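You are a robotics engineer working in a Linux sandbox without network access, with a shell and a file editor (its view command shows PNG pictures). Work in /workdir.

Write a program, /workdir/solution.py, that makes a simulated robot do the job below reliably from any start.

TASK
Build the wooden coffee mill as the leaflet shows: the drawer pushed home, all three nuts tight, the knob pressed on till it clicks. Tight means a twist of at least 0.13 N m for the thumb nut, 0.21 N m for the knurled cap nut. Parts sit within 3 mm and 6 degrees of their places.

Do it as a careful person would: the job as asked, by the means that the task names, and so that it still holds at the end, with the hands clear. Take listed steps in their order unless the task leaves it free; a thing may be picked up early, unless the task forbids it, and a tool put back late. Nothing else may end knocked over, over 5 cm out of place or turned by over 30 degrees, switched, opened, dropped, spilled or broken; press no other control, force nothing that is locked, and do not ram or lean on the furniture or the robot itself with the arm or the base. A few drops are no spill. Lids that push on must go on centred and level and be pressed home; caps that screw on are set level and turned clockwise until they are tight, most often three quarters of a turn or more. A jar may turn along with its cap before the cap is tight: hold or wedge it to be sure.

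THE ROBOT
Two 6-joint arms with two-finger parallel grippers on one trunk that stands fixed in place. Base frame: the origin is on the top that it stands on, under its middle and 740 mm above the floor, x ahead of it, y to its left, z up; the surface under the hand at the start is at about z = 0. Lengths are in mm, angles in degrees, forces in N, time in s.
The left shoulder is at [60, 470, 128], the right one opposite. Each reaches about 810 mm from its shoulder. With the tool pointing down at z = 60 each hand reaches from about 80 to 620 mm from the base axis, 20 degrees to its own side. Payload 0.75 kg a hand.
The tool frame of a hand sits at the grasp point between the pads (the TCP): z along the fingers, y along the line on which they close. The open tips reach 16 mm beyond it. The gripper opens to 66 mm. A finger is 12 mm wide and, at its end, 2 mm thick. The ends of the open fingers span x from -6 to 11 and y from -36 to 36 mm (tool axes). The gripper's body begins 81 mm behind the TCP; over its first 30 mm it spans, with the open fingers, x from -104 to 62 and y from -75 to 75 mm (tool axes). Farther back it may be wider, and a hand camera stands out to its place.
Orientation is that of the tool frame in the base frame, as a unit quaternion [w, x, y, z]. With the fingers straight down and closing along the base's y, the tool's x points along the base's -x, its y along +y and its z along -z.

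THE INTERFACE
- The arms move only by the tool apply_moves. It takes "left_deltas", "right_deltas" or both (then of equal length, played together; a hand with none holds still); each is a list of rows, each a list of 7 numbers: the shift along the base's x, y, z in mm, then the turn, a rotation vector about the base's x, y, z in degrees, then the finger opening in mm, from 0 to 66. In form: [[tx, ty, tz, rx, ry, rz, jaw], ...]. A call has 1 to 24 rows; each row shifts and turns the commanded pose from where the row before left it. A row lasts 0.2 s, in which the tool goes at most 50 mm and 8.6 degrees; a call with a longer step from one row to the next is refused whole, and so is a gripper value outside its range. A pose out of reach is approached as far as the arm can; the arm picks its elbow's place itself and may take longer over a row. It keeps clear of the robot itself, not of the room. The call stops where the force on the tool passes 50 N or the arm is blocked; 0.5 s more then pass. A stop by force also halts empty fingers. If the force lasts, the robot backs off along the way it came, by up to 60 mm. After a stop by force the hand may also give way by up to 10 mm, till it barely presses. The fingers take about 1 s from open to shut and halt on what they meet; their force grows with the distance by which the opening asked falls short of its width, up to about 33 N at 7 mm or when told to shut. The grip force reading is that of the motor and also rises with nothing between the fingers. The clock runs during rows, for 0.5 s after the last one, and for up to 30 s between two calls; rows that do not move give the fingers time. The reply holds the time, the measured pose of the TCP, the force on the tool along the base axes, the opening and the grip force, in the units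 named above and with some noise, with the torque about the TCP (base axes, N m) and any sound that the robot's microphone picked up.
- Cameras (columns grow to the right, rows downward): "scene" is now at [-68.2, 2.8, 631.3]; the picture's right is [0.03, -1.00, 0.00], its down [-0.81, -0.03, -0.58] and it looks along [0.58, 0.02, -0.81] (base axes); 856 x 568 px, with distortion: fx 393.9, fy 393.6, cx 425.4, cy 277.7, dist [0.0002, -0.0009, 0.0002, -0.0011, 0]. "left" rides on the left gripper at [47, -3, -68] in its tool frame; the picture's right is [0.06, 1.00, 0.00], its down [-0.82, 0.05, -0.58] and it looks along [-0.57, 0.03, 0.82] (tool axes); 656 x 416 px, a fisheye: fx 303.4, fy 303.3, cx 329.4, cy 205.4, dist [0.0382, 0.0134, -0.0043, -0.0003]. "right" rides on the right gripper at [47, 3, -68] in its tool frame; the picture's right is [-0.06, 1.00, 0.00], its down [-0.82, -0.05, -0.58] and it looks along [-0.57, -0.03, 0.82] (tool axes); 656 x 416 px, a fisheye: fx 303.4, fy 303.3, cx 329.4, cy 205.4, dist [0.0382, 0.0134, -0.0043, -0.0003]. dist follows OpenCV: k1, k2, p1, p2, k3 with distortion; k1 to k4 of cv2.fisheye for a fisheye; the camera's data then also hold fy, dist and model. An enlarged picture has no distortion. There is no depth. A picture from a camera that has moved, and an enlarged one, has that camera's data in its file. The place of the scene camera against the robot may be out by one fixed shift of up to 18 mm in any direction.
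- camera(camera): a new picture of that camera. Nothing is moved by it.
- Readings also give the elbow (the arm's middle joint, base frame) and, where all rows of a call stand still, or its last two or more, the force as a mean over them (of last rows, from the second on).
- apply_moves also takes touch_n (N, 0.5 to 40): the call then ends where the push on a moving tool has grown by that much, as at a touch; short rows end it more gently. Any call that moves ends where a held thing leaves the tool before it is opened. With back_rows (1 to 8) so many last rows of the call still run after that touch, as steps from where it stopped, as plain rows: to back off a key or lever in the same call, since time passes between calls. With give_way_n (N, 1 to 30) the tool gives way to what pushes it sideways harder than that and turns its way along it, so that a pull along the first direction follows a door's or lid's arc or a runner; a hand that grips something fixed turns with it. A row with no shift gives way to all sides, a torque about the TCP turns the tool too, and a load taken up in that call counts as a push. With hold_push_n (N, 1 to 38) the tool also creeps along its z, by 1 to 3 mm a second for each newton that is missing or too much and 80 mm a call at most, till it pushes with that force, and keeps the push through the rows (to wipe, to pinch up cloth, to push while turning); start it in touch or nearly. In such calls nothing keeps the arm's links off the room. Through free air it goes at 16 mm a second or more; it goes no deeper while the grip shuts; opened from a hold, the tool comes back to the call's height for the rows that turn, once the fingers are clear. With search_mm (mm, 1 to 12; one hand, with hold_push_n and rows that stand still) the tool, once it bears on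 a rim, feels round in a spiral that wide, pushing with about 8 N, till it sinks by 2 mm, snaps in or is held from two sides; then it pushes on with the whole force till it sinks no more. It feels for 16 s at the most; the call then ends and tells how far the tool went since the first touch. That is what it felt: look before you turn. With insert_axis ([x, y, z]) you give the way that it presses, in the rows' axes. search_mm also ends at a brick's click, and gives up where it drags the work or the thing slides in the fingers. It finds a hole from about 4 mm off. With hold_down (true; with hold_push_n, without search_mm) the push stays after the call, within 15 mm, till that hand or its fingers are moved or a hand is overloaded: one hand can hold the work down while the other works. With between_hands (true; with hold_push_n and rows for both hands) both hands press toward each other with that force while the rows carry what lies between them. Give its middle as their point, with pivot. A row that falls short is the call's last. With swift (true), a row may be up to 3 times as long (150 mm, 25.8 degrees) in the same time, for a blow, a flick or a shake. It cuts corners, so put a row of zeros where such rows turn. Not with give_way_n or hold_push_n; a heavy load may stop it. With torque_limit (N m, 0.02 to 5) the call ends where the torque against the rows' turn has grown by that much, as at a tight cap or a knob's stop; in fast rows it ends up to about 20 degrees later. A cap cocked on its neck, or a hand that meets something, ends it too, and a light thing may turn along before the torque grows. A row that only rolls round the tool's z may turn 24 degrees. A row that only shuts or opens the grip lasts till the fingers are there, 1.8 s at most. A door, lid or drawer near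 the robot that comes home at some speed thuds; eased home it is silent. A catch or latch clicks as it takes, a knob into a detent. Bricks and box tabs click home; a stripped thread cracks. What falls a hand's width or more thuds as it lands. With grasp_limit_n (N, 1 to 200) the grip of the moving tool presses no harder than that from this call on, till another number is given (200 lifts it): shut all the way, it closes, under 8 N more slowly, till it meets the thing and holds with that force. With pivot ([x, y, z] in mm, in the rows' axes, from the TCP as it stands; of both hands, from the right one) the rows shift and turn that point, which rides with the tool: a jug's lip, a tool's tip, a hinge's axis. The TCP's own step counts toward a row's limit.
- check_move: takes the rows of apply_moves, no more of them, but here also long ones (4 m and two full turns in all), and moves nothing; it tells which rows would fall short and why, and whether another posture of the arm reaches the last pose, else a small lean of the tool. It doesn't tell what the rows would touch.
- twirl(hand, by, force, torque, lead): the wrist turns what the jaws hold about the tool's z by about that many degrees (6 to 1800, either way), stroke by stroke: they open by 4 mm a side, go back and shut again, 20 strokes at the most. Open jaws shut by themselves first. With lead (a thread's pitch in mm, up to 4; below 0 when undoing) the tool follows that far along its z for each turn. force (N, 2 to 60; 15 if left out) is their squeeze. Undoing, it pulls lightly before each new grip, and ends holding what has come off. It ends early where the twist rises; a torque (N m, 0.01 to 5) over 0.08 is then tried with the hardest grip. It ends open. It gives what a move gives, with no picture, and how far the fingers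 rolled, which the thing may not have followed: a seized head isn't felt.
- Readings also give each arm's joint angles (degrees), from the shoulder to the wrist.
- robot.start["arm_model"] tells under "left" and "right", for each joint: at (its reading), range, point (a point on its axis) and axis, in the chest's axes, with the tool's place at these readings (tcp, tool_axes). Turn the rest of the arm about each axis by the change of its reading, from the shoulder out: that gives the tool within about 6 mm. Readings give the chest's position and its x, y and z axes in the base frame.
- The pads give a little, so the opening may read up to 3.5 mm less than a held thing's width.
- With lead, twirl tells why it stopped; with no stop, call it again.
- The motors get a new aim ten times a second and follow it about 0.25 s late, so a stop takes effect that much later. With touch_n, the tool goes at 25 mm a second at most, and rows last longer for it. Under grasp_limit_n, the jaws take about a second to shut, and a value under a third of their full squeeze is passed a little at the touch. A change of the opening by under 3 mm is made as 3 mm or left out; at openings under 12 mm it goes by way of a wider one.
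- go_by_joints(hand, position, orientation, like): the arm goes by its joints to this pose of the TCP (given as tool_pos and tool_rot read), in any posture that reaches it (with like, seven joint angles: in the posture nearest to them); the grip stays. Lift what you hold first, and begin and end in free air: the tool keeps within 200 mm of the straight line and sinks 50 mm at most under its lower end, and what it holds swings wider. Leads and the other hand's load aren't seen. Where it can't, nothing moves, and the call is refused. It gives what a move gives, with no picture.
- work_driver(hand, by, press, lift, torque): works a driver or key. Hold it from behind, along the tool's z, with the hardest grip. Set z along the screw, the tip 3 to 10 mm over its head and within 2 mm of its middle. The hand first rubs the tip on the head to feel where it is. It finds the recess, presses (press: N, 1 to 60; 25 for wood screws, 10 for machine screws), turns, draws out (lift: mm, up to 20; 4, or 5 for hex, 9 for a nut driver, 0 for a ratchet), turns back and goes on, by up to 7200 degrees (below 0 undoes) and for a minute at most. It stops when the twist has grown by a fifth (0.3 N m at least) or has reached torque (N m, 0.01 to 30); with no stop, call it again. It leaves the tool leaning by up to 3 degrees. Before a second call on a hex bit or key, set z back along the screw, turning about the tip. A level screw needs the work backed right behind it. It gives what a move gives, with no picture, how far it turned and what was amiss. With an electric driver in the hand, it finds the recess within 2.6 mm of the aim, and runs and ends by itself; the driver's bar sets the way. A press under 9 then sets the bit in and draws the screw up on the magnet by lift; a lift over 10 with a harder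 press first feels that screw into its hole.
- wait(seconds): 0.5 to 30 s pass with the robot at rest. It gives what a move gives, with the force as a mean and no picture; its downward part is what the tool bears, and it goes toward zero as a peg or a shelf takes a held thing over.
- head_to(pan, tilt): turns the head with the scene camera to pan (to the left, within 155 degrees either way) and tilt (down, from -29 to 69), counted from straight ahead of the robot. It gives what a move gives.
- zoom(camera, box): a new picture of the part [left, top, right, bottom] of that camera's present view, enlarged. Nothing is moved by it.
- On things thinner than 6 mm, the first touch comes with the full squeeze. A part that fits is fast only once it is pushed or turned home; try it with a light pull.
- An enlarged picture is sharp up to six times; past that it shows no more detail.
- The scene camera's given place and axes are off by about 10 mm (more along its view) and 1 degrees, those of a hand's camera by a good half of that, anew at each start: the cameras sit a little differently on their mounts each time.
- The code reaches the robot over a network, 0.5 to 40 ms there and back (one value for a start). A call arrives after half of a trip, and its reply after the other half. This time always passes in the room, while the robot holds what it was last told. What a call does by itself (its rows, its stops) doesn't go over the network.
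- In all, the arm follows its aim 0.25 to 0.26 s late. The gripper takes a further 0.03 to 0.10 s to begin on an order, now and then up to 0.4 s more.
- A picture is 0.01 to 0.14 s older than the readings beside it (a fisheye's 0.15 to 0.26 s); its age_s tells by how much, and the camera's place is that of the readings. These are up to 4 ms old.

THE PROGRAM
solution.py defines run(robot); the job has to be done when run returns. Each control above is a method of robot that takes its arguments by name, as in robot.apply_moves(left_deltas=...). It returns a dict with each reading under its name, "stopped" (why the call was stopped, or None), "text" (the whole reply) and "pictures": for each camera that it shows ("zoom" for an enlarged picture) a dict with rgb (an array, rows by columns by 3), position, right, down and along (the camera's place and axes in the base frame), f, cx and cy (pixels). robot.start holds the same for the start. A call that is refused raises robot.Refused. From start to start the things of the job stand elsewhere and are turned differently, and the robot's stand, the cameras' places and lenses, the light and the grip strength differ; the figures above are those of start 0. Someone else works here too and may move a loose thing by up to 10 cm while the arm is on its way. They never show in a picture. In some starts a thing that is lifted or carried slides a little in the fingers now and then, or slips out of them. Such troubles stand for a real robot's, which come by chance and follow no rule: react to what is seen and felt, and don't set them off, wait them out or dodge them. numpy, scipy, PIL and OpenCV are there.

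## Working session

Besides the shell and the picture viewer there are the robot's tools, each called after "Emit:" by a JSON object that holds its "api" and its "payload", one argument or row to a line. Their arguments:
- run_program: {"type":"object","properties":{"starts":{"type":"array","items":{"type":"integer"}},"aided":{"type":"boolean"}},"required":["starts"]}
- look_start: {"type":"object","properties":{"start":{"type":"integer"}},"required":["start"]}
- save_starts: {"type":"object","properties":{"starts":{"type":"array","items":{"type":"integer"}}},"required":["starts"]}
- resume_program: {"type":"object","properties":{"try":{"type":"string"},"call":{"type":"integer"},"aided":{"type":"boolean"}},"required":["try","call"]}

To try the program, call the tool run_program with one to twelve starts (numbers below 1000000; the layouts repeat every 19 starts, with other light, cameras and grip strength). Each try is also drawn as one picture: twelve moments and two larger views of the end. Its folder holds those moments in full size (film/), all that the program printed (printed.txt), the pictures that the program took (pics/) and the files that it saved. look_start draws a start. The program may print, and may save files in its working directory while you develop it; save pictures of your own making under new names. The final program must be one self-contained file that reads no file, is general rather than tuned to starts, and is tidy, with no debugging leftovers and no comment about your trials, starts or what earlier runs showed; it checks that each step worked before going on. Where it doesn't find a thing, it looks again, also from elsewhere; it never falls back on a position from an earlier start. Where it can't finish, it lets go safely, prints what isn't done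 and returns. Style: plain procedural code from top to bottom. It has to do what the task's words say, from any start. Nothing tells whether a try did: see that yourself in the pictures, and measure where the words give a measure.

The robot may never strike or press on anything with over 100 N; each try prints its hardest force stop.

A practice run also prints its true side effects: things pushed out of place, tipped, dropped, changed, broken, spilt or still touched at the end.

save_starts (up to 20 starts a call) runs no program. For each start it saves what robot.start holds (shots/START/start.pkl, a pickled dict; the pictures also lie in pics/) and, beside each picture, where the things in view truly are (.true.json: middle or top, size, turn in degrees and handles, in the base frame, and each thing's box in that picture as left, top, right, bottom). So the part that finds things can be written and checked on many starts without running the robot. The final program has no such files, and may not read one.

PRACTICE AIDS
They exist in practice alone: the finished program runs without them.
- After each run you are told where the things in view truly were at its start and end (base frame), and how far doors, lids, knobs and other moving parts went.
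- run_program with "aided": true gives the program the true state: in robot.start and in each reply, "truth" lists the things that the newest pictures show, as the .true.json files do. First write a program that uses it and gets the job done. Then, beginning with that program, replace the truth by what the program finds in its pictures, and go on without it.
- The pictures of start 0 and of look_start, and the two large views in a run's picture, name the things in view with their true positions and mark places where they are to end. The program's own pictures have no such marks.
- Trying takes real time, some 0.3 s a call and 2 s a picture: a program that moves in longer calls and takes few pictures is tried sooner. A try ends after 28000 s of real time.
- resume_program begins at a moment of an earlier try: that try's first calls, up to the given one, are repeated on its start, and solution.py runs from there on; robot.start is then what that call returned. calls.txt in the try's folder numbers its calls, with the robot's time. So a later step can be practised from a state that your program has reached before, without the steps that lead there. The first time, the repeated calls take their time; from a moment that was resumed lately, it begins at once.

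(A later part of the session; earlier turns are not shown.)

```bash
cd /workdir && cat src/d_fit.py src/e_arm.py
```

```text
# ---------------------------------------------------------------- pictures, and fitting solids to their edges

def as_view(picture):
    """A picture with its camera. 'at' is the camera's pose: x to the right, y down, z along the view."""
    at = pose(picture['position'])
    at[:3, :3] = Rotation.from_matrix(np.array([picture[k] for k in ('right', 'down', 'along')]).T).as_matrix()
    rgb = np.asarray(picture['rgb'])
    return dict(at=at, rgb=rgb, tone=np.sqrt(rgb.astype(np.float32) + 4), f=picture['f'],
                centre=np.array([picture['cx'], picture['cy']]), layers={}, screens=[],
                fisheye=picture['dist'] if picture.get('model') == 'fisheye' else None)


def project(view, points):
    p = carry(inv(view['at']), points)
    if view['fisheye'] is None:
        return p[..., :2] / np.maximum(p[..., 2:], 1e-3) * view['f'] + view['centre']
    r = np.hypot(p[..., :1], p[..., 1:2]) + 1e-9
    a = np.minimum(np.arctan2(r, p[..., 2:]), 1.5)
    return p[..., :2] / r * a * np.polyval(list(view['fisheye'])[::-1] + [1], a * a) * view['f'] + view['centre']


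def rays_through(view, pixels):
    """The directions in which these pixels look."""
    p = (np.asarray(pixels, float) - view['centre']) / view['f']
    if view['fisheye'] is not None:
        a = r = np.linalg.norm(p, axis=-1, keepdims=True) + 1e-9
        for _ in range(5):
            a = r / np.polyval(list(view['fisheye'])[::-1] + [1], a * a)
        p = p / r * np.tan(np.minimum(a, 1.5))
    return unit(np.concatenate([p, np.ones_like(p[..., :1])], -1)) @ view['at'][:3, :3].T


def in_frame(view, pixels, margin=3):
    height, width = view['rgb'].shape[:2]
    inside = (pixels > margin).all(-1) & (pixels < np.array([width, height]) - 1 - margin).all(-1)
    if view['fisheye'] is not None:
        inside &= np.linalg.norm(pixels - view['centre'], axis=-1) < 335
    return inside


def pixels_per_mm(view, point):
    across = unit(np.cross(point - view['at'][:3, 3], view['at'][:3, 1]))
    return size(project(view, point + across) - project(view, point))


def sample(image, pixels):
    """The image's values at these places."""
    places = pixels.reshape(-1, 2).astype(np.float32)
    padded = np.zeros((len(places) // 1024 + 1, 1024, 2), np.float32)
    padded.reshape(-1, 2)[:len(places)] = places
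    values = cv2.remap(image, padded, None, cv2.INTER_LINEAR, borderMode=cv2.BORDER_REPLICATE)
    return values.reshape(padded.size // 2, -1)[:len(places)].reshape(pixels.shape[:-1] + image.shape[2:])


def edge_layer(view, blur):
    """Per pixel, at this blur: the edge's strength and its doubled direction, and the strength of mere grain."""
    blur = 2 ** (round(2 * np.log2(max(blur, 1.0))) / 2)
    if blur not in view['layers']:
        soft = cv2.GaussianBlur(view['tone'], (0, 0), blur)
        gx, gy = (cv2.Sobel(soft, cv2.CV_32F, dx, 1 - dx, ksize=1) * (blur * 1.25) for dx in (1, 0))
        xx, yy, xy = (gx * gx).mean(2), (gy * gy).mean(2), (gx * gy).mean(2)
        grain = max(0.12, 3.0 * float(np.sqrt(np.percentile((xx + yy)[::3, ::3], 35))))
        view['layers'][blur] = np.dstack([xx + yy, xx - yy, 2 * xy]), grain
    return view['layers'][blur]


def visible_edges(solids, T, view, others=()):
    """Edge points and tangents, in the solids' own frame, that this view shows when they stand at T."""
    eye = view['at'][:3, 3]
    corners, points, tangents, shows = edge_points(solids, carry(inv(T), eye))
    keep = np.flatnonzero(shows & in_frame(view, project(view, carry(T, points))))
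    keep = keep[~hidden(placed(solids, T) + list(others) + view['screens'], carry(T, corners[keep]), eye)]
    return points[keep], tangents[keep]


def edge_pixels(view, T, points, tangents):
    pixels = project(view, carry(T, points))
    along = unit(project(view, carry(T, points + 0.1 * tangents)) - pixels)
    return pixels, np.stack([-along[..., 1], along[..., 0]], -1)


def across(values, normals):
    """From edge_layer's values: the squared strength across the normals less that along the edge."""
    nx, ny = normals[..., 0], normals[..., 1]
    return values[..., 1] * (nx * nx - ny * ny) + values[..., 2] * 2 * nx * ny


def agreement(view, pixels, normals, blur):
    """Near 1 where the picture has an edge of the expected direction, about 0 in clutter or on a blank."""
    layer, grain = edge_layer(view, blur)
    values = sample(layer, pixels)
    return across(values, normals) / (values[..., 0] + 4 * grain ** 2) * in_frame(view, pixels, 0)


def nearest_edges(view, pixels, normals, reach):
    """How far along each normal the likeliest edge lies, and how much it counts."""
    layer, grain = edge_layer(view, reach / 6)
    steps = np.linspace(-1, 1, 25) * max(reach, 3.0)
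    values = sample(layer, pixels[:, None] + steps[:, None] * normals[:, None])
    strength = np.sqrt(np.maximum(across(values, normals[:, None]), 0))
    before, middle, after = strength[:, :-2], strength[:, 1:-1], strength[:, 2:]
    clear = middle ** 2 / (values[:, 1:-1, 0] + grain ** 2)
    merit = ((middle >= before) & (middle > after)) * clear * middle ** 0.3 * np.exp(-2 * (steps[1:-1] / steps[-1]) ** 2)
    pick = np.arange(len(pixels)), merit.argmax(1)
    between = (after[pick] - before[pick]) / (2 * (2 * middle[pick] - before[pick] - after[pick]) + 1e-9)
    weight = (merit[pick] > 0) * clear[pick] ** 2 * middle[pick] / (middle[pick] + 3 * grain)
    return steps[1:-1][pick[1]] + np.clip(between, -1, 1) * (steps[1] - steps[0]), weight


def refine(solids, T, views, spread, others=(), reaches=(2.5, 1.6, 1.0, 0.6, 0.4)):
    """Moves T until the solids' edges lie on the pictures' edges.

    spread says how far each of the six freedoms may lie from T; reaches are the search widths in mm.
    Returns the pose and the share of edge points that found an edge.
    """
    guess, stiff = T, np.diag(1 / np.array(spread, float) ** 2)
    found, count = 0.0, 0
    for reach in reaches:
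        edges = [visible_edges(solids, T, view, others) for view in views]
        for _ in range(3):
            rows, misses, weights, widths = [], [], [], []
            for view, (points, tangents) in zip(views, edges):
                if len(points):
                    scale = pixels_per_mm(view, carry(T, points.mean(0)))
                    pixels, normals = edge_pixels(view, T, points, tangents)
                    miss, weight = nearest_edges(view, pixels, normals, reach * scale)
                    moved = [project(view, carry(nudge(T, 0.01 * step), points)) - pixels for step in np.eye(6)]
                    rows.append((np.array(moved) * normals).sum(2).T / 0.01)
                    misses.append(miss)
                    weights.append(weight)
                    widths.append(np.full(len(miss), max(reach * scale, 3.0) / 3))
            if not rows:
                return T, 0.0
            rows, misses, weights, widths = map(np.concatenate, (rows, misses, weights, widths))
            step = np.zeros(6)
            for _ in range(4):
                trust = weights / (1 + ((misses - rows @ step) / widths) ** 2) ** 2
                weighted = rows.T * trust / (2 * widths) ** 2
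                step = np.linalg.solve(weighted @ rows + stiff, weighted @ misses + stiff @ gap(T, guess))
            T = nudge(T, step)
            found, count = trust.sum(), len(trust)
    return T, found / max(count, 20)

# ---------------------------------------------------------------- the arms
# Joint angles: the arm's bearing, the upper arm's lean, the elbow's bend, forearm roll, wrist bend, wrist roll.

HANDS = ('left', 'right')
LOWEST, HIGHEST = np.array([-170, -60, 26, -100, 14, -168]), np.array([170, 76, 158, 100, 122, 168])
STIFFNESS = np.array([0.75, 4.6, 4.0, 0.18, 0.65, 0.18])  # N m a degree
STILL = np.zeros(6)
state = {}


def ask(control, **arguments):
    reply = getattr(state['robot'], control)(**arguments)
    if 'left_tool_pos' in reply:
        state['reading'] = reply
    return reply


def reading(hand, name):
    return state['reading'][f'{hand}_{name}']


def learn_arms(start):
    state.update(shoulder={}, offsets={}, command={}, slack={}, jaw={}, lens={}, mount={}, sightings=[], stand=0)
    for hand in HANDS:
        model = start['arm_model'][hand]
        shoulder, elbow, wrist, tool = np.array([model['point'][i] for i in (1, 3, 5)] + [model['tcp']])
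        state['links'] = size(elbow - shoulder), size(wrist - elbow), size(tool - wrist)
        state['shoulder'][hand] = shoulder + start['chest position']
        state['offsets'][hand] = np.zeros(9)  # of the six joints, and of the shoulder's place
        state['jaw'][hand] = 66.0


def euler(axes, angles):
    angles = np.stack(angles, -1)
    matrices = Rotation.from_euler(axes, angles.reshape(-1, len(axes)), degrees=True).as_matrix()
    return matrices.reshape(angles.shape[:-1] + (3, 3))


def arm_pose(hand, angles, offsets=np.zeros(9)):
    """The tool's pose at these joint readings."""
    q = np.moveaxis(angles + offsets[:6], -1, 0)
    upper, fore = euler('ZY', (q[0], q[1])), euler('ZY', (q[0], q[1] + q[2]))
    T = np.zeros(upper.shape[:-2] + (4, 4)) + np.eye(4)
    T[..., :3, :3] = fore @ euler('ZYZ', q[3:])
    links = sum(length * link[..., :3, 2] for length, link in zip(state['links'], (upper, fore, T)))
    T[..., :3, 3] = state['shoulder'][hand] + offsets[6:] + links
    return T


def arm_angles(hand, T, offsets=np.zeros(9)):
    """The joint readings at which the tool has this pose."""
    upper, fore, last = state['links']
    x, y, z = np.moveaxis(T[..., :3, 3] - last * T[..., :3, 2] - state['shoulder'][hand] - offsets[6:], -1, 0)
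    bend = np.arccos(np.clip((x * x + y * y + z * z - upper ** 2 - fore ** 2) / (2 * upper * fore), -1, 1))
    lean = np.arctan2(np.hypot(x, y), z) - np.arctan2(fore * np.sin(bend), upper + fore * np.cos(bend))
    q = np.degrees([np.arctan2(y, x), lean, bend])
    W = euler('ZY', (q[0], q[1] + q[2])).swapaxes(-1, -2) @ T[..., :3, :3]
    wrist = [np.arctan2(W[..., 1, 2], W[..., 0, 2]), np.arccos(np.clip(W[..., 2, 2], -1, 1)),
             np.arctan2(W[..., 2, 1], -W[..., 2, 0])]
    return np.moveaxis(np.concatenate([q, np.degrees(wrist)]), 0, -1) - offsets[:6]


def angles_now(hand):
    T = pose(reading(hand, 'tool_pos'))
    T[:3, :3] = Rotation.from_quat(np.roll(reading(hand, 'tool_rot'), -1)).as_matrix()
    return arm_angles(hand, T)


def angles_for(hand, T):
    return arm_angles(hand, T, state['offsets'][hand])


def tool_at(hand, angles):
    return arm_pose(hand, angles, state['offsets'][hand])


def tool_now(hand):
    return tool_at(hand, angles_now(hand))


def within_reach(angles):
    return ((angles > LOWEST) & (angles < HIGHEST)).all(-1)


def pointing(place, yaw=0.0, pitch=0.0):
    """The fingers down, the camera looking toward yaw; pitch swings the fingers that way too."""
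    return flat(*place, yaw) @ pose(turn=(0, 180 - pitch, 0))


def stretch(angles):
    """How far the wrist is out from the shoulder."""
    return np.sin(np.radians([angles[1], angles[1] + angles[2]])) @ state['links'][:2]


def sag(angles):
    """How far each joint hangs beyond its command."""
    return np.array([0, max(stretch(angles) - 140, 0) / 310, 0.55, 0, 0, 0])


def friction(angles):
    """How far each joint trails its command."""
    return np.array([0.1, max(stretch(angles) - 40, 150) / 550, 0.45, 0.13, 0.14, 0.1])


def relax(hand):
    """Takes all push out of the arm: it gets a known command under which it stays where it is."""
    angles = angles_now(hand)
    state['slack'][hand] = np.zeros(6)
    state['command'][hand] = T = arm_pose(hand, angles - sag(angles))
    try:
        ask('go_by_joints', hand=hand, position=T[:3, 3].tolist(), like=list(reading(hand, 'joint angles')),
            orientation=np.roll(Rotation.from_matrix(T[:3, :3]).as_quat(), 1).tolist())
    except state['robot'].Refused as e:
        say('REFUSED', e)
        state['command'][hand] = arm_pose(hand, angles)


def play(hand, rows, **options):
    for first in range(0, len(rows), 24):
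        deltas = [[*map(float, row), float(state['jaw'][hand])] for row in rows[first:first + 24]]
        reply = ask('apply_moves', **{hand + '_deltas': deltas}, **options)
        for row in rows[first:first + 24]:
            state['command'][hand] = nudge(state['command'][hand], row)
        if reply['stopped'] or 'out of reach' in reply['text']:
            relax(hand)
            break
    return reply


def command_angles(hand, commands):
    """Takes the command through these joint angles."""
    poses, rows = [state['command'][hand], *arm_pose(hand, np.array(commands))], []
    for A, B in zip(poses, poses[1:]):
        move = gap(A, B)
        parts = int(max(size(move[:3]) / 49, size(move[3:]) / 8.5)) + 1
        rows += [move / parts] * parts
    return play(hand, rows + [STILL])


def follow(hand, way, step=40.0, keep=1.0):
    """Takes the arm from the first of these joint angles through the others, and takes up its slack as it goes.

    keep is the share that stays, from row to row, of what the command is ahead beyond the slack.
    """
    commands, slack = [], state['slack'][hand]
    ahead = arm_angles(hand, state['command'][hand]) + sag(way[0]) - slack - way[0]
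    for a, b in zip(way, way[1:]):
        poses = arm_pose(hand, np.linspace(a, b, 7))
        moves = np.array([gap(A, B) for A, B in zip(poses, poses[1:])])
        longest = max(np.linalg.norm(moves[:, :3], axis=1).max() / step, np.linalg.norm(moves[:, 3:], axis=1).max() / 7.5)
        count = int(6 * longest) + 1
        for angles in np.linspace(a, b, count + 1)[1:]:
            slack, ahead = np.clip(slack + 3 * (b - a) / count, -friction(angles), friction(angles)), keep * ahead
            commands.append(angles - sag(angles) + slack + ahead)
    state['slack'][hand] = slack
    return command_angles(hand, commands)


def bear_down(hand, angles, force):
    """Sets the command so that the joints, standing at these angles, press the fingertips straight down."""
    heights = carry(tool_at(hand, angles + np.vstack([np.zeros(6), 0.1 * np.eye(6)])), [TIP])[:, 0, 2]
    torques = force * np.degrees(heights[0] - heights[1:]) / 100
    start = arm_angles(hand, state['command'][hand])
    return command_angles(hand, np.linspace(start, angles - sag(angles) + torques / STIFFNESS, 4)[1:])


def roll(hand, angle, step=23.5, **options):
    """Turns the last joint alone; clockwise as seen from behind the hand."""
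    count = int(abs(angle) / step) + 1
    return play(hand, [np.r_[0, 0, 0, state['command'][hand][:3, 2] * angle / count]] * count + [STILL], **options)
```

```bash
cd /workdir && cat src/f_move.py src/g_look.py
```

```text
# ---------------------------------------------------------------- where things are, and moving among them
# things[name] has its kind and one of: at (on the table), seat (in the case's frame), held (hand, pose in the tool's).

things = {}
TABLE = [box(-1000, 1000, -1000, 1000, -200, 0, spacing=500)]
ROBOT = [body for y in (-470, 470) for body in (
    prism(polygon([108], 8, 22.5), 0, 24, flat(60, y, 0), spacing=6), box(-140, 0, y - 50, y + 50, 0, 75, spacing=8),
    lathe([(0, 0), (64, 0), (64, 165), (0, 165)], flat(60, y, 0), spacing=8))]
ROBOT += [lathe([(0, 0), (54, 0), (54, 8), (49, 8), (49, 50), (42, 75), (0, 75)], spacing=6),
          lathe([(0, 0), *[(25, z) for z in range(0, 621, 20)], (0, 620)], pose((0, 0, 40), (0, -19, 0)), spacing=8)]


class Failed(Exception):
    """A step could not be done."""


def place_of(name):
    thing = things[name]
    if 'seat' in thing:
        return things['case']['at'] @ thing['seat']
    if 'held' in thing:
        return tool_now(thing['held'][0]) @ thing['held'][1]
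    return thing.get('at')


def note_place(name, **where):
    things[name] = dict(kind=things[name]['kind'], **where)


def shape_of(name):
    return SHAPES[things[name]['kind']]


def solids_around(*but):
    """Everything that stands on the table or sits in the mill."""
    return [body for name, thing in things.items() if name not in but and ('at' in thing or 'seat' in thing)
            for body in placed(shape_of(name), place_of(name))]


def held_by(hand):
    return next((name for name, thing in things.items() if thing.get('held', [None])[0] == hand), None)


def opening_of(hand):
    return max(reading(hand, 'finger_gap'), state['jaw'][hand])


def other(hand):
    return HANDS[1 - HANDS.index(hand)]


def obstacles(hand, *but):
    return solids_around(*but) + ROBOT + placed(hand_solids(opening_of(other(hand))), tool_now(other(hand)))


def raised(hand, angles, height):
    """The same pose at least this high, drawn in toward the shoulder as far as that needs."""
    T = tool_at(hand, angles)
    T[2, 3] = max(T[2, 3], height)
    inward = unit((state['shoulder'][hand] - T[:3, 3]) * [1, 1, 0])
    while angles_for(hand, T)[2] < min(angles[2], 35) - 1:
        T[:3, 3] += 5 * inward
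    return np.clip(angles_for(hand, T), np.minimum(LOWEST, angles), np.maximum(HIGHEST, angles))


def route(hand, goal):
    """Joint angles from here to the goal: the lowest way up, across and down that keeps clear of everything."""
    start, name = angles_now(hand), held_by(hand)
    moving = hand_solids(opening_of(hand)) + (placed(shape_of(name), things[name]['held'][1]) if name else [])
    others, ways = obstacles(hand) + TABLE, []
    heights = sorted(tool_at(hand, angles)[2, 3] for angles in (start, goal))
    for height in [0] + list(np.arange(heights[0] + 20, 400, 30)):
        way = [start, raised(hand, start, height), raised(hand, goal, height), goal]
        samples = np.vstack([np.linspace(a, b, int(np.abs(b - a).max() / 2.5) + 2) for a, b in zip(way, way[1:])])
        poses = tool_at(hand, samples)
        room = clearance(moving, poses, others, 35.0)
        need = 30.0
        for end in (0, -1):
            need = np.minimum(need, room[end] - 2 + 0.2 * np.linalg.norm(poses[:, :3, 3] - poses[end, :3, 3], axis=1))
        ways.append(((room - need).min(), way))
        if ways[-1][0] >= 0:
            break
    return max(ways, key=lambda entry: entry[0])[1]


def travel(hand, T):
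    """Takes the tool through free air to about this pose."""
    for _ in range(3):
        way = route(hand, angles_for(hand, T))
        reply = follow(hand, way, 30.0 if held_by(hand) else 42.0, keep=0.6)
        miss = gap(tool_now(hand), T)
        if not reply['stopped'] and size(miss[:3]) < 25 and size(miss[3:]) < 8:
            return
    raise Failed(f'the {hand} arm does not get through')


def glide(hand, T, step=15.0):
    """Moves the tool to this pose on a straight line, by so many mm a row."""
    start = tool_now(hand)
    move = gap(start, T)
    count = int(max(size(move[:3]) / step, size(move[3:]) / 5)) + 1
    way = angles_for(hand, np.array([nudge(start, move * k / count) for k in range(count + 1)]))
    return follow(hand, way)


def settle(hand, T, direction=Z, within=0.7, tries=5):
    """Corrects the tool's pose until it lies on the line through T that has this direction."""
    for _ in range(tries):
        miss = gap(tool_now(hand), T)
        along = miss[:3] @ direction
        if size(miss[:3] - along * direction) < within and abs(along) < 2.5 and size(miss[3:]) < 1:
            break
        glide(hand, pose(-np.clip(along, -1.5, 1.5) * direction) @ T, 5.0)


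def creep(hand, T, direction, within=1.0, longest=12.0, give=7.0):
    """Closes in on T along the direction in ever shorter steps, and keeps to the line meanwhile.

    The arm is a spring: where it is held up by so many mm, it eases off again. Returns how far it is short.
    """
    def short():
        return (T[:3, 3] - tool_now(hand)[:3, 3]) @ direction

    lag = 0.0
    for _ in range(40):
        before = short()
        if before < within:
            break
        step = min(longest, max(0.7 * before, min(before, 3.0), lag / 2))
        stopped = glide(hand, pose((step - before) * direction) @ T, max(step / 3, 1.5))['stopped']
        lag = max(0.0, lag + step - before + short())
        if stopped or lag > give and before - short() < 0.3 * step:
            relax(hand)
            break
    return short()


def rise(hand, height, direction=Z):
    """Moves the tool straight away by at least this much."""
    goal = pose((height + 3) * direction) @ tool_now(hand)
    for _ in range(4):
        if (goal[:3, 3] - tool_now(hand)[:3, 3]) @ direction > 6:
            glide(hand, goal, 8.0)


def set_jaw(hand, opening, **options):
    state['jaw'][hand] = float(np.clip(opening, 0, 66))
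    return play(hand, [STILL] * 3, **options)


def park(hand):
    T = pointing(state['shoulder'][hand] * [1, 1, 0] + [260, 0, 230], 0, 10)
    if size(gap(tool_now(hand), T)[:3]) > 40:
        travel(hand, T)
# ---------------------------------------------------------------- looking with the hands' cameras, and calibration

ON_TABLE = (30, 30, 3, 0.6, 0.6, 20)  # how far a thing's six freedoms may lie from what is believed of it


def zoom_in(whole, points, margin):
    """An enlarged picture that takes in these points and so many mm around them."""
    height, width = whole['rgb'].shape[:2]
    pixels = np.clip(project(whole, points), 0, [width, height])
    half = np.ptp(pixels, axis=0) / 2 + margin * pixels_per_mm(whole, points.mean(0))
    half = np.maximum(half, width / 13)
    middle = (pixels.min(0) + pixels.max(0)) / 2
    corners = np.clip([middle - half, middle + half], 0, [width, height])
    picture = ask('zoom', camera=whole['camera'], box=[int(v) for v in corners.ravel()])['pictures']['zoom']
    return dict(as_view(picture), at=whole['at'], screens=whole['screens'])


def hand_view(hand, points=None, margin=10.0):
    """A picture from the hand's camera: enlarged on these points if they need less than the whole of it."""
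    known = dict(camera=hand, at=tool_now(hand) @ state['mount'][hand],
                 screens=placed(pair(SCREENS, reading(hand, 'finger_gap')), tool_now(hand)))
    whole = dict(state['lens'][hand], **known)
    if points is None or np.ptp(np.clip(project(whole, points), 0, whole['rgb'].shape[1::-1]), axis=0).max() > 380:
        return dict(as_view(ask('camera', camera=hand)['pictures'][hand]), **known)
    return zoom_in(whole, points, margin)


def shifts_that_fit(solids, T, view, within, others, level):
    """The poses, shifted across the view by up to so many mm, at which the edges agree best with the picture.

    They keep their height if they are to stay level, or else their distance from the camera.
    """
    points, tangents = visible_edges(solids, T, view, others)
    if len(points) < 20:
        return []
    centre = carry(T, points.mean(0))
    scale = pixels_per_mm(view, centre)
    blur = max(within / 25, size(points.std(0)) / 35, 0.3, 1 / scale)
    pixels, normals = edge_pixels(view, T, *(a[::len(points) // 200 + 1] for a in (points, tangents)))
    steps = np.arange(-within, within + 0.01, 1.5 * blur) * scale
    grid = np.stack(np.meshgrid(steps, steps), -1)
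    score = agreement(view, pixels + grid[:, :, None], normals, blur * scale).mean(-1)
    peaks = np.argwhere(score == ndimage.maximum_filter(score, 5))
    peaks = peaks[np.argsort(-score[tuple(peaks.T)])][:3]
    rays = rays_through(view, project(view, centre) + grid[tuple(peaks.T)])
    sight = centre - view['at'][:3, 3]
    rays *= sight[2] / rays[:, 2:] if level and rays[:, 2].max() < -0.4 else size(sight)
    return [(score[tuple(peak)], pose(ray - sight) @ T, blur) for peak, ray in zip(peaks, rays)]


def spun(T, yaws):
    return [T @ flat(0, 0, 0, yaw) for yaw in yaws]


def fit_near(solids, poses, view, within, spread, others=()):
    """The best fitting pose within so many mm of one of these, and its share of edges found."""
    level = spread[0] > 3 * spread[2]
    starts = [start for T in poses for start in shifts_that_fit(solids, T, view, within, others, level)]
    starts.sort(key=lambda start: -start[0])
    starts = [(start, wide * blur) for score, start, blur in starts[:4] if score > 0.7 * starts[0][0] for wide in (3, 1.3)]
    fits = []
    for start, reach in starts + [(poses[0], 1.2)]:
        fine = max(0.3, 2.5 / pixels_per_mm(view, start[:3, 3]))
        fits.append(refine(solids, start, [view], spread, others, np.geomspace(max(reach, fine), fine, 5)))
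    return max(fits, key=lambda fit: fit[1])


def fit_among(solids, poses, view, blur, spread, others=()):
    """The best fitting pose near one of these, which lie about twice the blur apart, and its share of edges found."""
    scale, scores = pixels_per_mm(view, poses[0][:3, 3]), []
    for T in poses:
        points, tangents = visible_edges(solids, T, view, others)
        scores.append(agreement(view, *edge_pixels(view, T, points, tangents), blur * scale).sum() / (len(points) + 60)
                      if len(points) else 0)
    fine = max(0.3, 2.5 / scale)
    reaches = np.geomspace(max(2 * blur, fine), fine, 5)
    return max((refine(solids, poses[i], [view], spread, others, reaches) for i in np.argsort(scores)[-4:]),
               key=lambda fit: fit[1])


def calibrate_mount(hand, picture):
    """Finds where the hand's camera truly sits, from how it sees the open fingers."""
    state['lens'][hand] = whole = as_view(picture)
    whole['at'] = inv(arm_pose(hand, angles_now(hand))) @ whole['at']
    edges = [straight_edge(*((ends + Y * reading(hand, 'finger_gap') / 2) * [1, side, 1]), X, -X, 0, 0.7)
             for ends in FINGER_EDGES for side in (-1, 1)]
    fingers = [dict(plain(box(0, 1, 0, 1, 900, 901)), edges=np.vstack(edges))]
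    points, tangents = (a[::4] for a in visible_edges(fingers, np.eye(4), whole))
    shifts = np.stack(np.meshgrid(*[np.arange(-18, 18.1, 1.5)] * 3), -1).reshape(-1, 1, 3)
    score = agreement(whole, *edge_pixels(whole, np.eye(4), points + shifts, tangents), 2.8).mean(1)
    spread = (20, 20, 20, 1, 1, 1)
    fits = [refine(fingers, pose(shifts[i, 0]), [whole], spread, (), (3, 2, 1.3, 0.8, 0.6)) for i in np.argsort(-score)[:4]]
    T = max(fits, key=lambda fit: fit[1])[0]
    close = dict(as_view(ask('zoom', camera=hand, box=[165, 86, 495, 416])['pictures']['zoom']), at=whole['at'])
    T = refine(fingers, T, [whole, close], spread, (), (0.8, 0.5, 0.4))[0]
    state['mount'][hand] = inv(T) @ whole['at']


def look_poses(hand, point, distances, count):
    """Free and reachable poses, as unlike each other as can be, from which the hand's camera sees this point."""
    toward = bearing(point - state['shoulder'][hand])
    poses = []
    for far in distances:
        seen = state['mount'][hand][:3, 3] + far * unit([-0.33, 0, 1])
        for yaw in (0, -40, 40, -85, 85):
            for pitch in (0, 15, 30, 45):
                for lean in (0, -15, 15):
                    poses.append(pointing(point, toward + yaw, pitch) @ pose(turn=(lean, 0, 0)) @ pose(-seen))
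    poses = np.array(poses)
    angles = angles_for(hand, poses)
    good = within_reach(angles) & (angles[:, 2] > 35)
    good[good] = clearance(hand_solids(66), poses[good], obstacles(hand) + TABLE, 45.0) > 44
    poses, angles, chosen = poses[good], angles[good] * [2, 1, 1, 1, 1, 0.4], [0]
    while len(chosen) < min(count, len(poses)):
        chosen.append(np.linalg.norm(angles[:, None] - angles[chosen], axis=-1).min(1).argmax())
    return poses[chosen] if len(poses) else []


def lookouts(point, far=220, count=3):
    """Takes the nearer hand to one pose after another from which its camera sees this point."""
    hand = nearer_hand(point)
    park(other(hand))
    state['jaw'][hand] = 66.0
    for T in look_poses(hand, point, (far, far + 60), count):
        travel(hand, T)
        yield hand


def solve_offsets():
    """The joints' offsets and the case's places that best explain all the sightings of the case."""
    sightings, middle = state['sightings'], pose((0, 0, 80))
    stands = sorted({stand for _, _, _, stand in sightings})
    groups = [(hand, *map(np.array, zip(*[(q, seen, stands.index(stand)) for h, q, seen, stand in sightings if h == hand])))
              for hand in HANDS if any(entry[0] == hand for entry in sightings)]
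    last = {stand: tool_at(hand, q) @ seen for hand, q, seen, stand in sightings}

    def misses(x):
        offsets, cases = dict(zip(HANDS, x[:18].reshape(2, 9))), x[18:].reshape(-1, 3)
        out = [(x[:18].reshape(2, 9) / [2, 2, 2, 2, 2, 2, 2, 2, 10]).ravel()]
        for hand, angles, seen, stand in groups:
            error = inv(np.array([flat(cx, cy, 80, yaw) for cx, cy, yaw in cases]))[stand]
            error = error @ arm_pose(hand, angles, offsets[hand]) @ seen @ middle
            out += [error[:, :3, 3].ravel() / 0.6, Rotation.from_matrix(error[:, :3, :3]).as_rotvec(True).ravel() / 0.15]
        return np.concatenate(out)

    first = np.concatenate([state['offsets'][hand] for hand in HANDS] + [[*last[s][:2, 3], yaw_of(last[s])] for s in stands])
    x = optimize.least_squares(misses, first, loss='soft_l1', max_nfev=40).x
    state['offsets'] = dict(zip(HANDS, x[:18].reshape(2, 9)))
    things['case']['at'] = flat(x[-3], x[-2], 0, x[-1])


def calibrate_arm(hand, count):
    """Looks at the case from several sides, and learns from that how the arm's readings are off."""
    park(other(hand))
    seen = 0
    for T in look_poses(hand, carry(place_of('case'), 70 * Z), (250, 310), count):
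        travel(hand, T)
        rough = not any(entry[0] == hand for entry in state['sightings'])
        view = hand_view(hand, carry(place_of('case'), all_dots(SHAPES['case'])), 35 if rough else 15)
        at, share = fit_near(SHAPES['case'], [place_of('case')], view, 50 if rough else 25, (30, 30, 30, 5, 5, 5),
                             solids_around('case'))
        if share > 0.2:
            state['sightings'].append((hand, angles_now(hand), inv(tool_now(hand)) @ at, state['stand']))
            solve_offsets()
            seen += 1
    return seen
```

```bash
cd /workdir && cat src/h_plan.py src/h_spots.py src/h_zfind.py
```

```text
# ---------------------------------------------------------------- choosing grips

ROUND = np.arange(0, 360, 15)
PITCHES = (0, -15, 15, -30, 30, 45)
LYING = tuple(side * pitch for pitch in (40, 50, 60, 75, 90, 105, 120) for side in (-1, 1))


def grips(width, spots, turns, pitches, cost=0.0, pad=2.0):
    """Tool poses in a part's frame. A spot is x, y, the height of the fingertips' lowest corner, and a yaw."""
    return [(flat(0, 0, 0, turn) @ pointing((x, y, low + 5 * np.abs(heading(pitch)).sum()), yaw, pitch)
             @ pose((-pad, 0, 5 - TIP[2])), width, cost)
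            for x, y, low, yaw in spots for turn in turns for pitch in pitches]


GRIPS = {
    'case': grips(53.8, [(0, 0, 82, yaw) for yaw in (-45, -32, 32, 45)], (0, 180), (0, 15, 30)),
    'drawer': grips(56, [(0, 14, 12, 90)], [0], PITCHES) + grips(56, [(0, 36, 12, 90)], [0], PITCHES, 1.0)
    + grips(56, [(0, 36, 12, -90), (0, 70, 12, -90), (0, 70, 12, 90)], [0], PITCHES, 2.0),
    'shaft': grips(12, [(0, 0, 72, 0)], ROUND, PITCHES + LYING),
    'ring': grips(45.9, [(0, 0, 9.5, 0)], ROUND, PITCHES),
    'hopper': grips(3.2, [(0, -37.2, 37, 0), (0, 37.2, 37, 0)], ROUND, PITCHES + (-40, 38)),
    'bridge': grips(25.9, [(0, 0, 2, 0)], (0, 180), PITCHES)
    + grips(25.9, [(0, 0, 2, yaw) for yaw in (-30, -15, 15, 30)], (0, 180), PITCHES, 0.5),
    'thumb nut': grips(22.3, [(0, 0, 2.5, 0)], ROUND, PITCHES + LYING, pad=0),
    'collar': grips(20.8, [(0, 0, 2.5, 0)], ROUND, PITCHES + LYING),
    'wheel': grips(35, [(0, 0, 2, 0)], ROUND, PITCHES),
    'crank': grips(11.7, [(22, 0, 2, 0), (22, 0, 2, 180)], [0], PITCHES)
    + grips(21.9, [(0, 0, 2.5, yaw) for yaw in (-40, -20, 20, 40, 140, 160, 200, 220)], [0], PITCHES, 3.0),
    'cap nut': grips(23.5, [(0, 0, 2.5, 0)], ROUND, PITCHES + LYING, pad=0),
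    'knob': grips(29.6, [(0, 0, 22, 0)], ROUND, PITCHES + LYING),
}
PERIOD = {'case': 360, 'drawer': 360, 'crank': 360, 'ring': 180, 'bridge': 180, 'shaft': 60}  # the rest are round
HOVER = 60.0  # how far back from a grip the hand first looks


def wide_for(width):
    return min(66.0, width + 14)


def loose_for(width):
    return min(66.0, width + 8)


def strain(hand, poses):
    """How awkward each pose is for the arm; without limit where it is out of reach."""
    q = angles_for(hand, poses)
    pitch = np.degrees(np.arccos(np.clip(-poses[..., 2, 2], -1, 1)))
    cost = ((np.maximum(48 - q[..., 2], 0) / 12) ** 2 + (pitch / 28) ** 2 + (q[..., 5] / 140) ** 4
            + (np.maximum(30 - q[..., 4], 0) / 10) ** 2)
    return np.where(within_reach(q), cost, np.inf)


def effort(hand, ways, opening, strangers, familiars):
    """The cost of each way, which is a row of tool poses: its strain, and how near it comes to things.

    The hand is meant to come close to the familiars.
    """
    cost = strain(hand, ways).max(1)
    good = np.flatnonzero(np.isfinite(cost))
    if len(good):
        poses = ways[good].reshape(-1, 4, 4)
        _, first, again = np.unique(np.round(poses.reshape(-1, 16), 1) + 0.0, True, True, axis=0)
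        room = np.minimum.reduce([clearance(hand_solids(opening), poses[first], strangers, 16.0),
                                  clearance(pair(FINGERS, opening), poses[first], familiars, 4.0) * 4 + 8,
                                  clearance(PALM, poses[first], familiars, 16.0)])
        room = room[again.ravel()].reshape(len(good), -1).min(1)
        cost[good] += np.where(room > 4, (np.maximum(16 - room, 0) / 5) ** 2, np.inf)
    return cost


def mill_effort(hand, ways, opening, *but):
    """The cost of each way to a place at the mill or on the table."""
    mill = [name for name in things if name == 'case' or 'seat' in things[name]]
    rest = [name for name in things if name not in mill]
    return effort(hand, ways, opening, solids_around(*mill, *but) + ROBOT, solids_around(*rest, *but) + TABLE)


def poor_sight(hand, poses, point):
    """The cost of having this point far from the middle of the camera's view."""
    seen = unit(carry(inv(poses @ state['mount'][hand]), [point])[:, 0])
    return beyond(np.degrees(np.arccos(seen[:, 2])), 35, 60)


def pick_costs(hand, name, at, suits):
    """For each grip, the cost of taking the thing from this place."""
    tools, widths, costs = map(np.array, zip(*GRIPS[things[name]['kind']]))
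    costs[[not suits(tool) for tool in tools]] = np.inf
    tools = at @ tools
    ways = np.stack([tools @ pose(-back * Z) for back in np.linspace(0, HOVER, 4)], 1)
    costs[(np.abs(tools[:, 2, 1]) > 0.1) | (tools[:, 2, 2] > -0.6)] = np.inf
    for width in set(widths):
        which = (widths == width) & np.isfinite(costs)
        costs[which] += effort(hand, ways[which], wide_for(width), solids_around(name) + ROBOT,
                               placed(shape_of(name), at) + TABLE)
    return costs


def turned_ways(name, at):
    return np.array([at @ flat(0, 0, 0, turn) for turn in range(0, 360, PERIOD.get(things[name]['kind'], 15))])


def best_grip(name, at, goals, backs, suits=lambda grip: True, watched=None):
    """The cheapest way to bring a thing from a place to one of the goals: its cost, hand, grip, width and goal.

    backs are the shifts from the goal through which it comes in; the camera is to see the watched point from there.
    """
    kind = things[name]['kind']
    tools, widths, _ = map(np.array, zip(*GRIPS[kind]))
    plans = [(np.inf,)]
    for hand in HANDS:
        costs = pick_costs(hand, name, at, suits)
        for width in set(widths):
            which = np.flatnonzero((widths == width) & np.isfinite(costs))
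            ends = (goals[None] @ tools[which, None]).reshape(-1, 4, 4)
            ways = np.stack([pose(back) @ ends for back in backs], 1)
            total = mill_effort(hand, ways, loose_for(width), name)
            if watched is not None:
                total += poor_sight(hand, ways[:, -1], watched)
            total = total.reshape(len(which), len(goals)) + costs[which, None]
            if len(which):
                i, j = np.unravel_index(total.argmin(), total.shape)
                plans.append((total[i, j], hand, tools[which[i]], width, goals[j]))
    return min(plans, key=lambda plan: plan[0])
# ---------------------------------------------------------------- choosing places on the table

def loose_things():
    return [name for name, thing in things.items() if 'at' in thing and name != 'case']


def learn_table():
    """The table is only known to be there among the things and the robot's own feet."""
    dots = all_dots(solids_around() + ROBOT)
    state['table'] = cv2.convexHull(dots[dots[:, 2] < 30, :2].astype(np.float32))


def table_spots(margin):
    grid = [(x, y) for x in range(-450, 600, 15) for y in range(-390, 400, 15)]
    return np.array([(x, y, 0.0) for x, y in grid if cv2.pointPolygonTest(state['table'], (x, y), True) > margin])


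def from_shoulders(points):
    """How far the points are from each of the shoulders, as seen from above."""
    return np.array([np.linalg.norm((points - state['shoulder'][hand])[..., :2], axis=-1) for hand in HANDS])


def nearer_hand(point):
    return HANDS[from_shoulders(point).argmin()]


def beyond(value, easy, most):
    """A cost that begins where the value is no longer easy, and has no limit past the most."""
    return np.where(value < most, 4 * (np.maximum(value - easy, 0) / (most - easy)) ** 2, np.inf)


def skyline(solids):
    """The highest dot over each small patch of the table, as far as it may be in a hand's way."""
    dots = all_dots(solids)
    dots = dots[np.argsort(-dots[:, 2])]
    dots = dots[dots[:, 2] < 330]
    return dots[np.unique(np.round(dots[:, :2] / 14), axis=0, return_index=True)[1]]


def outside(points, x, y0, y1):
    """How far points are from a rectangle that reaches this far to both sides of the y axis."""
    u, v = points[..., 0], points[..., 1]
    return np.hypot(np.maximum(np.abs(u) - x, 0), np.maximum(np.maximum(y0 - v, v - y1), 0))


def room_to_work(dots, goals):
    """How much room the dots leave for sliding the case to each of the goals, and for putting the drawer in there."""
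    now = place_of('case')
    seen = carry(inv(goals), dots)
    room = outside(seen, 68, -64, 64) - 14 - 0.35 * dots[:, 2]
    if 'seat' not in things['drawer']:
        room = np.minimum(room, outside(seen, 29, -210, -56) - 20 - 0.45 * np.minimum(dots[:, 2], 130))
    steps = np.array([gap(now, goal) for goal in goals])
    for share in (0.2, 0.4, 0.6, 0.8):
        between = np.tile(now, (len(goals), 1, 1))
        between[:, :3, :3] = euler('Z', [yaw_of(now) + share * steps[:, 5]])
        between[:, :3, 3] += share * steps[:, :3]
        room = np.minimum(room, outside(carry(inv(between), dots), 68, -64, 64) - 10)
    return room


def work_places():
    """Places for the case, the handiest first, each with the parts that would be in the way."""
    now = place_of('case')
    spots = table_spots(55)
    spots = spots[(np.linalg.norm(spots - now[:3, 3], axis=1) < 240) & (from_shoulders(spots).min(0) < 490)
                  & (from_shoulders(spots).max(0) < 700)]
    goals = np.array([flat(*spot[:2], 0, yaw_of(now) + turn) for spot in [now[:3, 3], *spots] for turn in range(-90, 91, 15)])
    far = from_shoulders(carry(goals, [(0, 0, 0), (POSTS[0], 0, 0), (POSTS[1], 0, 0), (0, -74, 0), (0, -154, 0)]))
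    facing = np.array([wrap(bearing(goals[:, :3, 1].T) - bearing((goals[:, :3, 3] - 110 * goals[:, :3, 1]
                                                                  - state['shoulder'][hand]).T)) for hand in HANDS])
    fitting = {'cap nut': beyond(far[..., 0], 440, 492), 'thumb nut 1': beyond(far[..., 1], 455, 515),
               'thumb nut 2': beyond(far[..., 2], 455, 515), 'shaft': beyond(far[..., 0], 490, 640),
               'drawer': beyond(far[..., 3:].max(-1), 480, 545) + beyond(np.abs(facing), 120, 160)}
    shift, turn = np.linalg.norm(goals[:, :2, 3] - now[:2, 3], axis=1), np.abs(wrap(bearing(goals[:, :3, 0].T) - yaw_of(now)))
    costs = (shift + turn > 1) * 2 + shift / 70 + turn / 35
    parts = [name for name in loose_things() if name in SEATS]
    for name in parts:
        relay = (from_shoulders(place_of(name)[:3, 3]) > (535 if 'nut' in name else 590)) * {'shaft': 6, 'drawer': 4}.get(name, 1.5)
        costs += (fitting.get(name, beyond(far[..., 0], 480, 600) / 2) + relay[:, None]).min(0)
    goals, costs = goals[np.isfinite(costs)], costs[np.isfinite(costs)]
    costs += beyond(-room_to_work(skyline(solids_around('case', *parts) + ROBOT), goals).min(1), -10, 5)
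    rooms = {name: room_to_work(skyline(placed(shape_of(name), place_of(name))), goals).min(1) for name in parts}
    for name, room in rooms.items():
        costs += np.minimum(beyond(-room, -25, 0) / 4, 3) * (4 if name == 'shaft' else 1)
    return [(goals[i], [name for name in parts if rooms[name][i] <= 0]) for i in np.argsort(costs)[:40] if np.isfinite(costs[i])]


def free_spots(name):
    """Places with room to set this thing down, and a cost for how tight each is."""
    spots, dots = table_spots(25), skyline(solids_around(name) + ROBOT)
    own = all_dots(shape_of(name))
    radius = size(np.ptp(own, axis=0)[:2]) / 2
    room = (np.linalg.norm(spots[:, None, :2] - dots[:, :2], axis=-1) - 0.5 * np.minimum(dots[:, 2], 160)).min(1)
    room = np.minimum(room, 20 + room_to_work(spots, state['work place'][None])[0]) - radius
    return spots, beyond(-room, -45, -15)
# ---------------------------------------------------------------- finding things on the table
# A tint is a colour against the table's, in logarithms: how bright, how much redder than green, greener than blue.

IRON, STEEL = (-1.45, 0.04, 0.04), (-0.35, 0, 0.02)
TINTS = {'case': IRON, 'drawer': (-0.9, 0.37, 0.43), 'hopper': (-1.2, -0.5, 0.3), 'bridge': IRON, 'crank': IRON,
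         'wheel': (-1.2, 1.1, 0.4), 'collar': (-0.8, -0.35, -0.45), 'thumb nut': (-0.7, 0.2, 0.95),
         'knob': (-0.95, 0.3, 0.25), 'block': (-0.2, 0.07, 0.28), 'ring': STEEL, 'shaft': STEEL, 'cap nut': STEEL}
RESTS = {'case': [0], 'drawer': [0, 90, 180, 270], 'hopper': [0, 75, 180], 'bridge': [0], 'crank': [0, 90, 270],
         'knob': [83, 0, 180], 'ring': [0, 90, 180], 'shaft': [0, 96], 'cap nut': [0, 90, 180]}  # tilts; else 0 or 90
PLATES = [box(-185, 185, y - 120, y + 120, 0, 3, spacing=30) for y in (-470, 470)]  # dark, under the arms
CELL = 2.5
GRID = np.stack(np.meshgrid(np.arange(-500, 800, CELL), np.arange(-700, 700, CELL), 0.0), -1)[:, :, 0]

# The leaflet's title and pictures: middle, half width and half height on the sheet.
INK = ([(-45, 276, 155, 10), (-166, 25, 9, 20), (-84, 25, 9, 20), (20, 28, 27, 30), (144, 31, 28, 28)]
       + [(u, v, 27, 24) for u in range(-164, 165, 82) for v in (110, 202)]
       + [(u, v, 15, 8) for u in range(-123, 124, 82) for v in (162, 251)])


def free_pixels(view):
    """Where the picture shows neither the robot nor a thing that is already known."""
    covered = np.zeros(view['rgb'].shape[:2], np.uint8)
    hands = [body for hand in HANDS for body in placed(hand_solids(reading(hand, 'finger_gap')), tool_now(hand))]
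    for body in solids_around() + ROBOT + PLATES + hands:
        dots = all_dots([body])
        dots = dots[carry(inv(view['at']), dots)[:, 2] > 25]
        if len(dots):
            cv2.fillConvexPoly(covered, cv2.convexHull(project(view, dots).astype(np.int32)), 1)
    return cv2.dilate(covered, np.ones((7, 7), np.uint8)) == 0


def on_grid(view, image, height):
    """The image as it would lie on a level at this height; zero where the view doesn't reach."""
    pixels = project(view, GRID + height * Z)
    return sample(image.astype(np.float32), pixels) * in_frame(view, pixels)


def soft(image, width):
    return cv2.GaussianBlur(image, (0, 0), width)


def table_cells(margin):
    mask = np.ones(GRID.shape[:2], np.uint8)
    cv2.fillConvexPoly(mask, ((state['table'] - GRID[0, 0, :2]) / CELL).astype(np.int32), 0)
    return cv2.distanceTransform(mask, cv2.DIST_L2, 5) * CELL <= margin


def likeness(tints, tint):
    return np.exp(-0.5 * (((tints - tint) / [0.45, *[0.06 + 0.25 * size(tint[1:])] * 2]) ** 2).sum(-1))


def likely_spots(view, kind):
    """Places where the view shows a patch of this kind's tint and size, with edges all round and table beyond."""
    free, dots = free_pixels(view), all_dots(SHAPES[kind])
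    height, width = dots[:, 2].max() / (8 if kind == 'shaft' else 2), np.ptp(dots, axis=0)[:2].max() / 3 / CELL
    bare = (on_grid(view, free, 0) > 0.9) & table_cells(0)
    if bare.sum() < 500:
        return []
    logs = np.log(view['rgb'].astype(np.float32) + 12)
    red, green, blue = np.moveaxis(logs - np.median(sample(logs, project(view, GRID[bare])), 0), -1, 0)
    tints = np.dstack([(red + green + blue) / 3, red - green, green - blue])
    slopes = np.array([cv2.Sobel(soft(logs, 1.0), cv2.CV_32F, dx, 1 - dx) / 8 for dx in (1, 0)])
    slopes /= np.sqrt((slopes ** 2).sum((0, 3)) + 0.05 ** 2)[..., None]
    xx, yy, xy = (soft(on_grid(view, (slopes[i] * slopes[j]).sum(-1) * free, height), width)
                  for i, j in ((0, 0), (1, 1), (0, 1)))
    table, seen = (soft(on_grid(view, image * free, height), 2 * width + 6) for image in (likeness(tints, (-0.1, 0, 0)), 1))
    score = soft(on_grid(view, likeness(tints, TINTS[kind]) * free, height), width) * (table / (seen + 0.05)) ** 2
    score *= np.sqrt(np.abs(xx + yy - 0.9 * np.hypot(xx - yy, 2 * xy))) * (from_shoulders(GRID).min(0) < 740)
    peaks = (score == ndimage.maximum_filter(score, int(2 * width) + 9)) & (score > max(0.004, 0.2 * score.max()))
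    DBG['scores'] = np.sort(score[peaks])[::-1]
    return GRID[peaks][np.argsort(-score[peaks])][:4]


def rests(kind, spot):
    """The poses in which a thing of this kind may rest with its middle over the spot."""
    poses = []
    for tilt in RESTS.get(kind, [0, 90]):
        T = pose(turn=tilt * (X if kind == 'crank' else -Y))
        dots = carry(T, all_dots(SHAPES[kind]))
        low, high = dots.min(0), dots.max(0)
        yaws = FACETS.get(kind, [0])
        if tilt % 180 or kind in PERIOD:
            yaws = np.arange(0, 360 if tilt % 180 else PERIOD[kind], np.clip(800 / size((high - low)[:2]), 5, 20))
        poses += [flat(*spot[:2], -low[2], yaw) @ pose((low + high) * [-0.5, -0.5, 0]) @ T for yaw in yaws]
    return poses


def fit_at(view, kind, spot, within=None, spread=ON_TABLE):
    """Enlarges the view on a spot, and fits a thing of this kind there."""
    poses, dots = rests(kind, spot), all_dots(SHAPES[kind])
    within = within or 6 + 0.25 * np.ptp(dots, axis=0).max()
    close = zoom_in(view, carry(np.array(poses), dots[::10]).reshape(-1, 3), within + 5)
    at, share = fit_near(SHAPES[kind], poses, close, within, spread, solids_around() + ROBOT)
    pixels = project(view, carry(at, dots))
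    return at, share * min(1.0, (sample(free_pixels(view).astype(np.float32), pixels) * in_frame(view, pixels)).mean() / 0.7)


def fit_leaflet(view):
    """The upright pose at which the leaflet's ink matches the picture best, and how well, up to 1."""
    sheet = np.stack(np.meshgrid(np.arange(-205, 206, 12), np.arange(0, 285, 12), 0.0), -1).reshape(-1, 3)
    ink = sum((0.5 + 0.5 * np.tanh(([w, h] - np.abs(sheet[:, :2] - [u, v])) / 8)).prod(1) for u, v, w, h in INK)
    sheet, dark = carry(SHAPES['leaflet'][0]['at'], sheet), -soft(view['tone'].mean(2), 3)

    def match(places, step):
        poses = np.tile(np.eye(4), (len(places), 1, 1))
        poses[:, :3, :3], poses[:, :2, 3] = euler('Z', [places[:, 2]]), places[:, :2]
        pixels = project(view, carry(poses, sheet[::step]))
        seen, values = in_frame(view, pixels), sample(dark, pixels)
        values = (values - (values * seen).sum(1, keepdims=True) / (seen.sum(1, keepdims=True) + 1e-9)) * seen
        return unit(values) @ unit(ink[::step] - ink[::step].mean())

    spots = GRID[::5, ::5].reshape(-1, 3)
    spots = spots[in_frame(view, project(view, spots)) & (np.linalg.norm(spots, axis=1) < 850)]
    places = [np.c_[spots[:, :2], bearing(spots.T) - 90 + turn] for turn in range(-45, 46, 6)]
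    scores = np.concatenate([match(some, 8) for some in places])
    steps = np.stack(np.meshgrid(*[np.arange(-2, 3)] * 3), -1).reshape(-1, 3) * [3, 3, 1.5]
    places = (np.vstack(places)[np.argsort(-scores)[:30], None] + steps).reshape(-1, 3)
    scores = match(places, 1)
    x, y, yaw = places[scores.argmax()]
    return flat(x, y, 0, yaw), scores.max()
```

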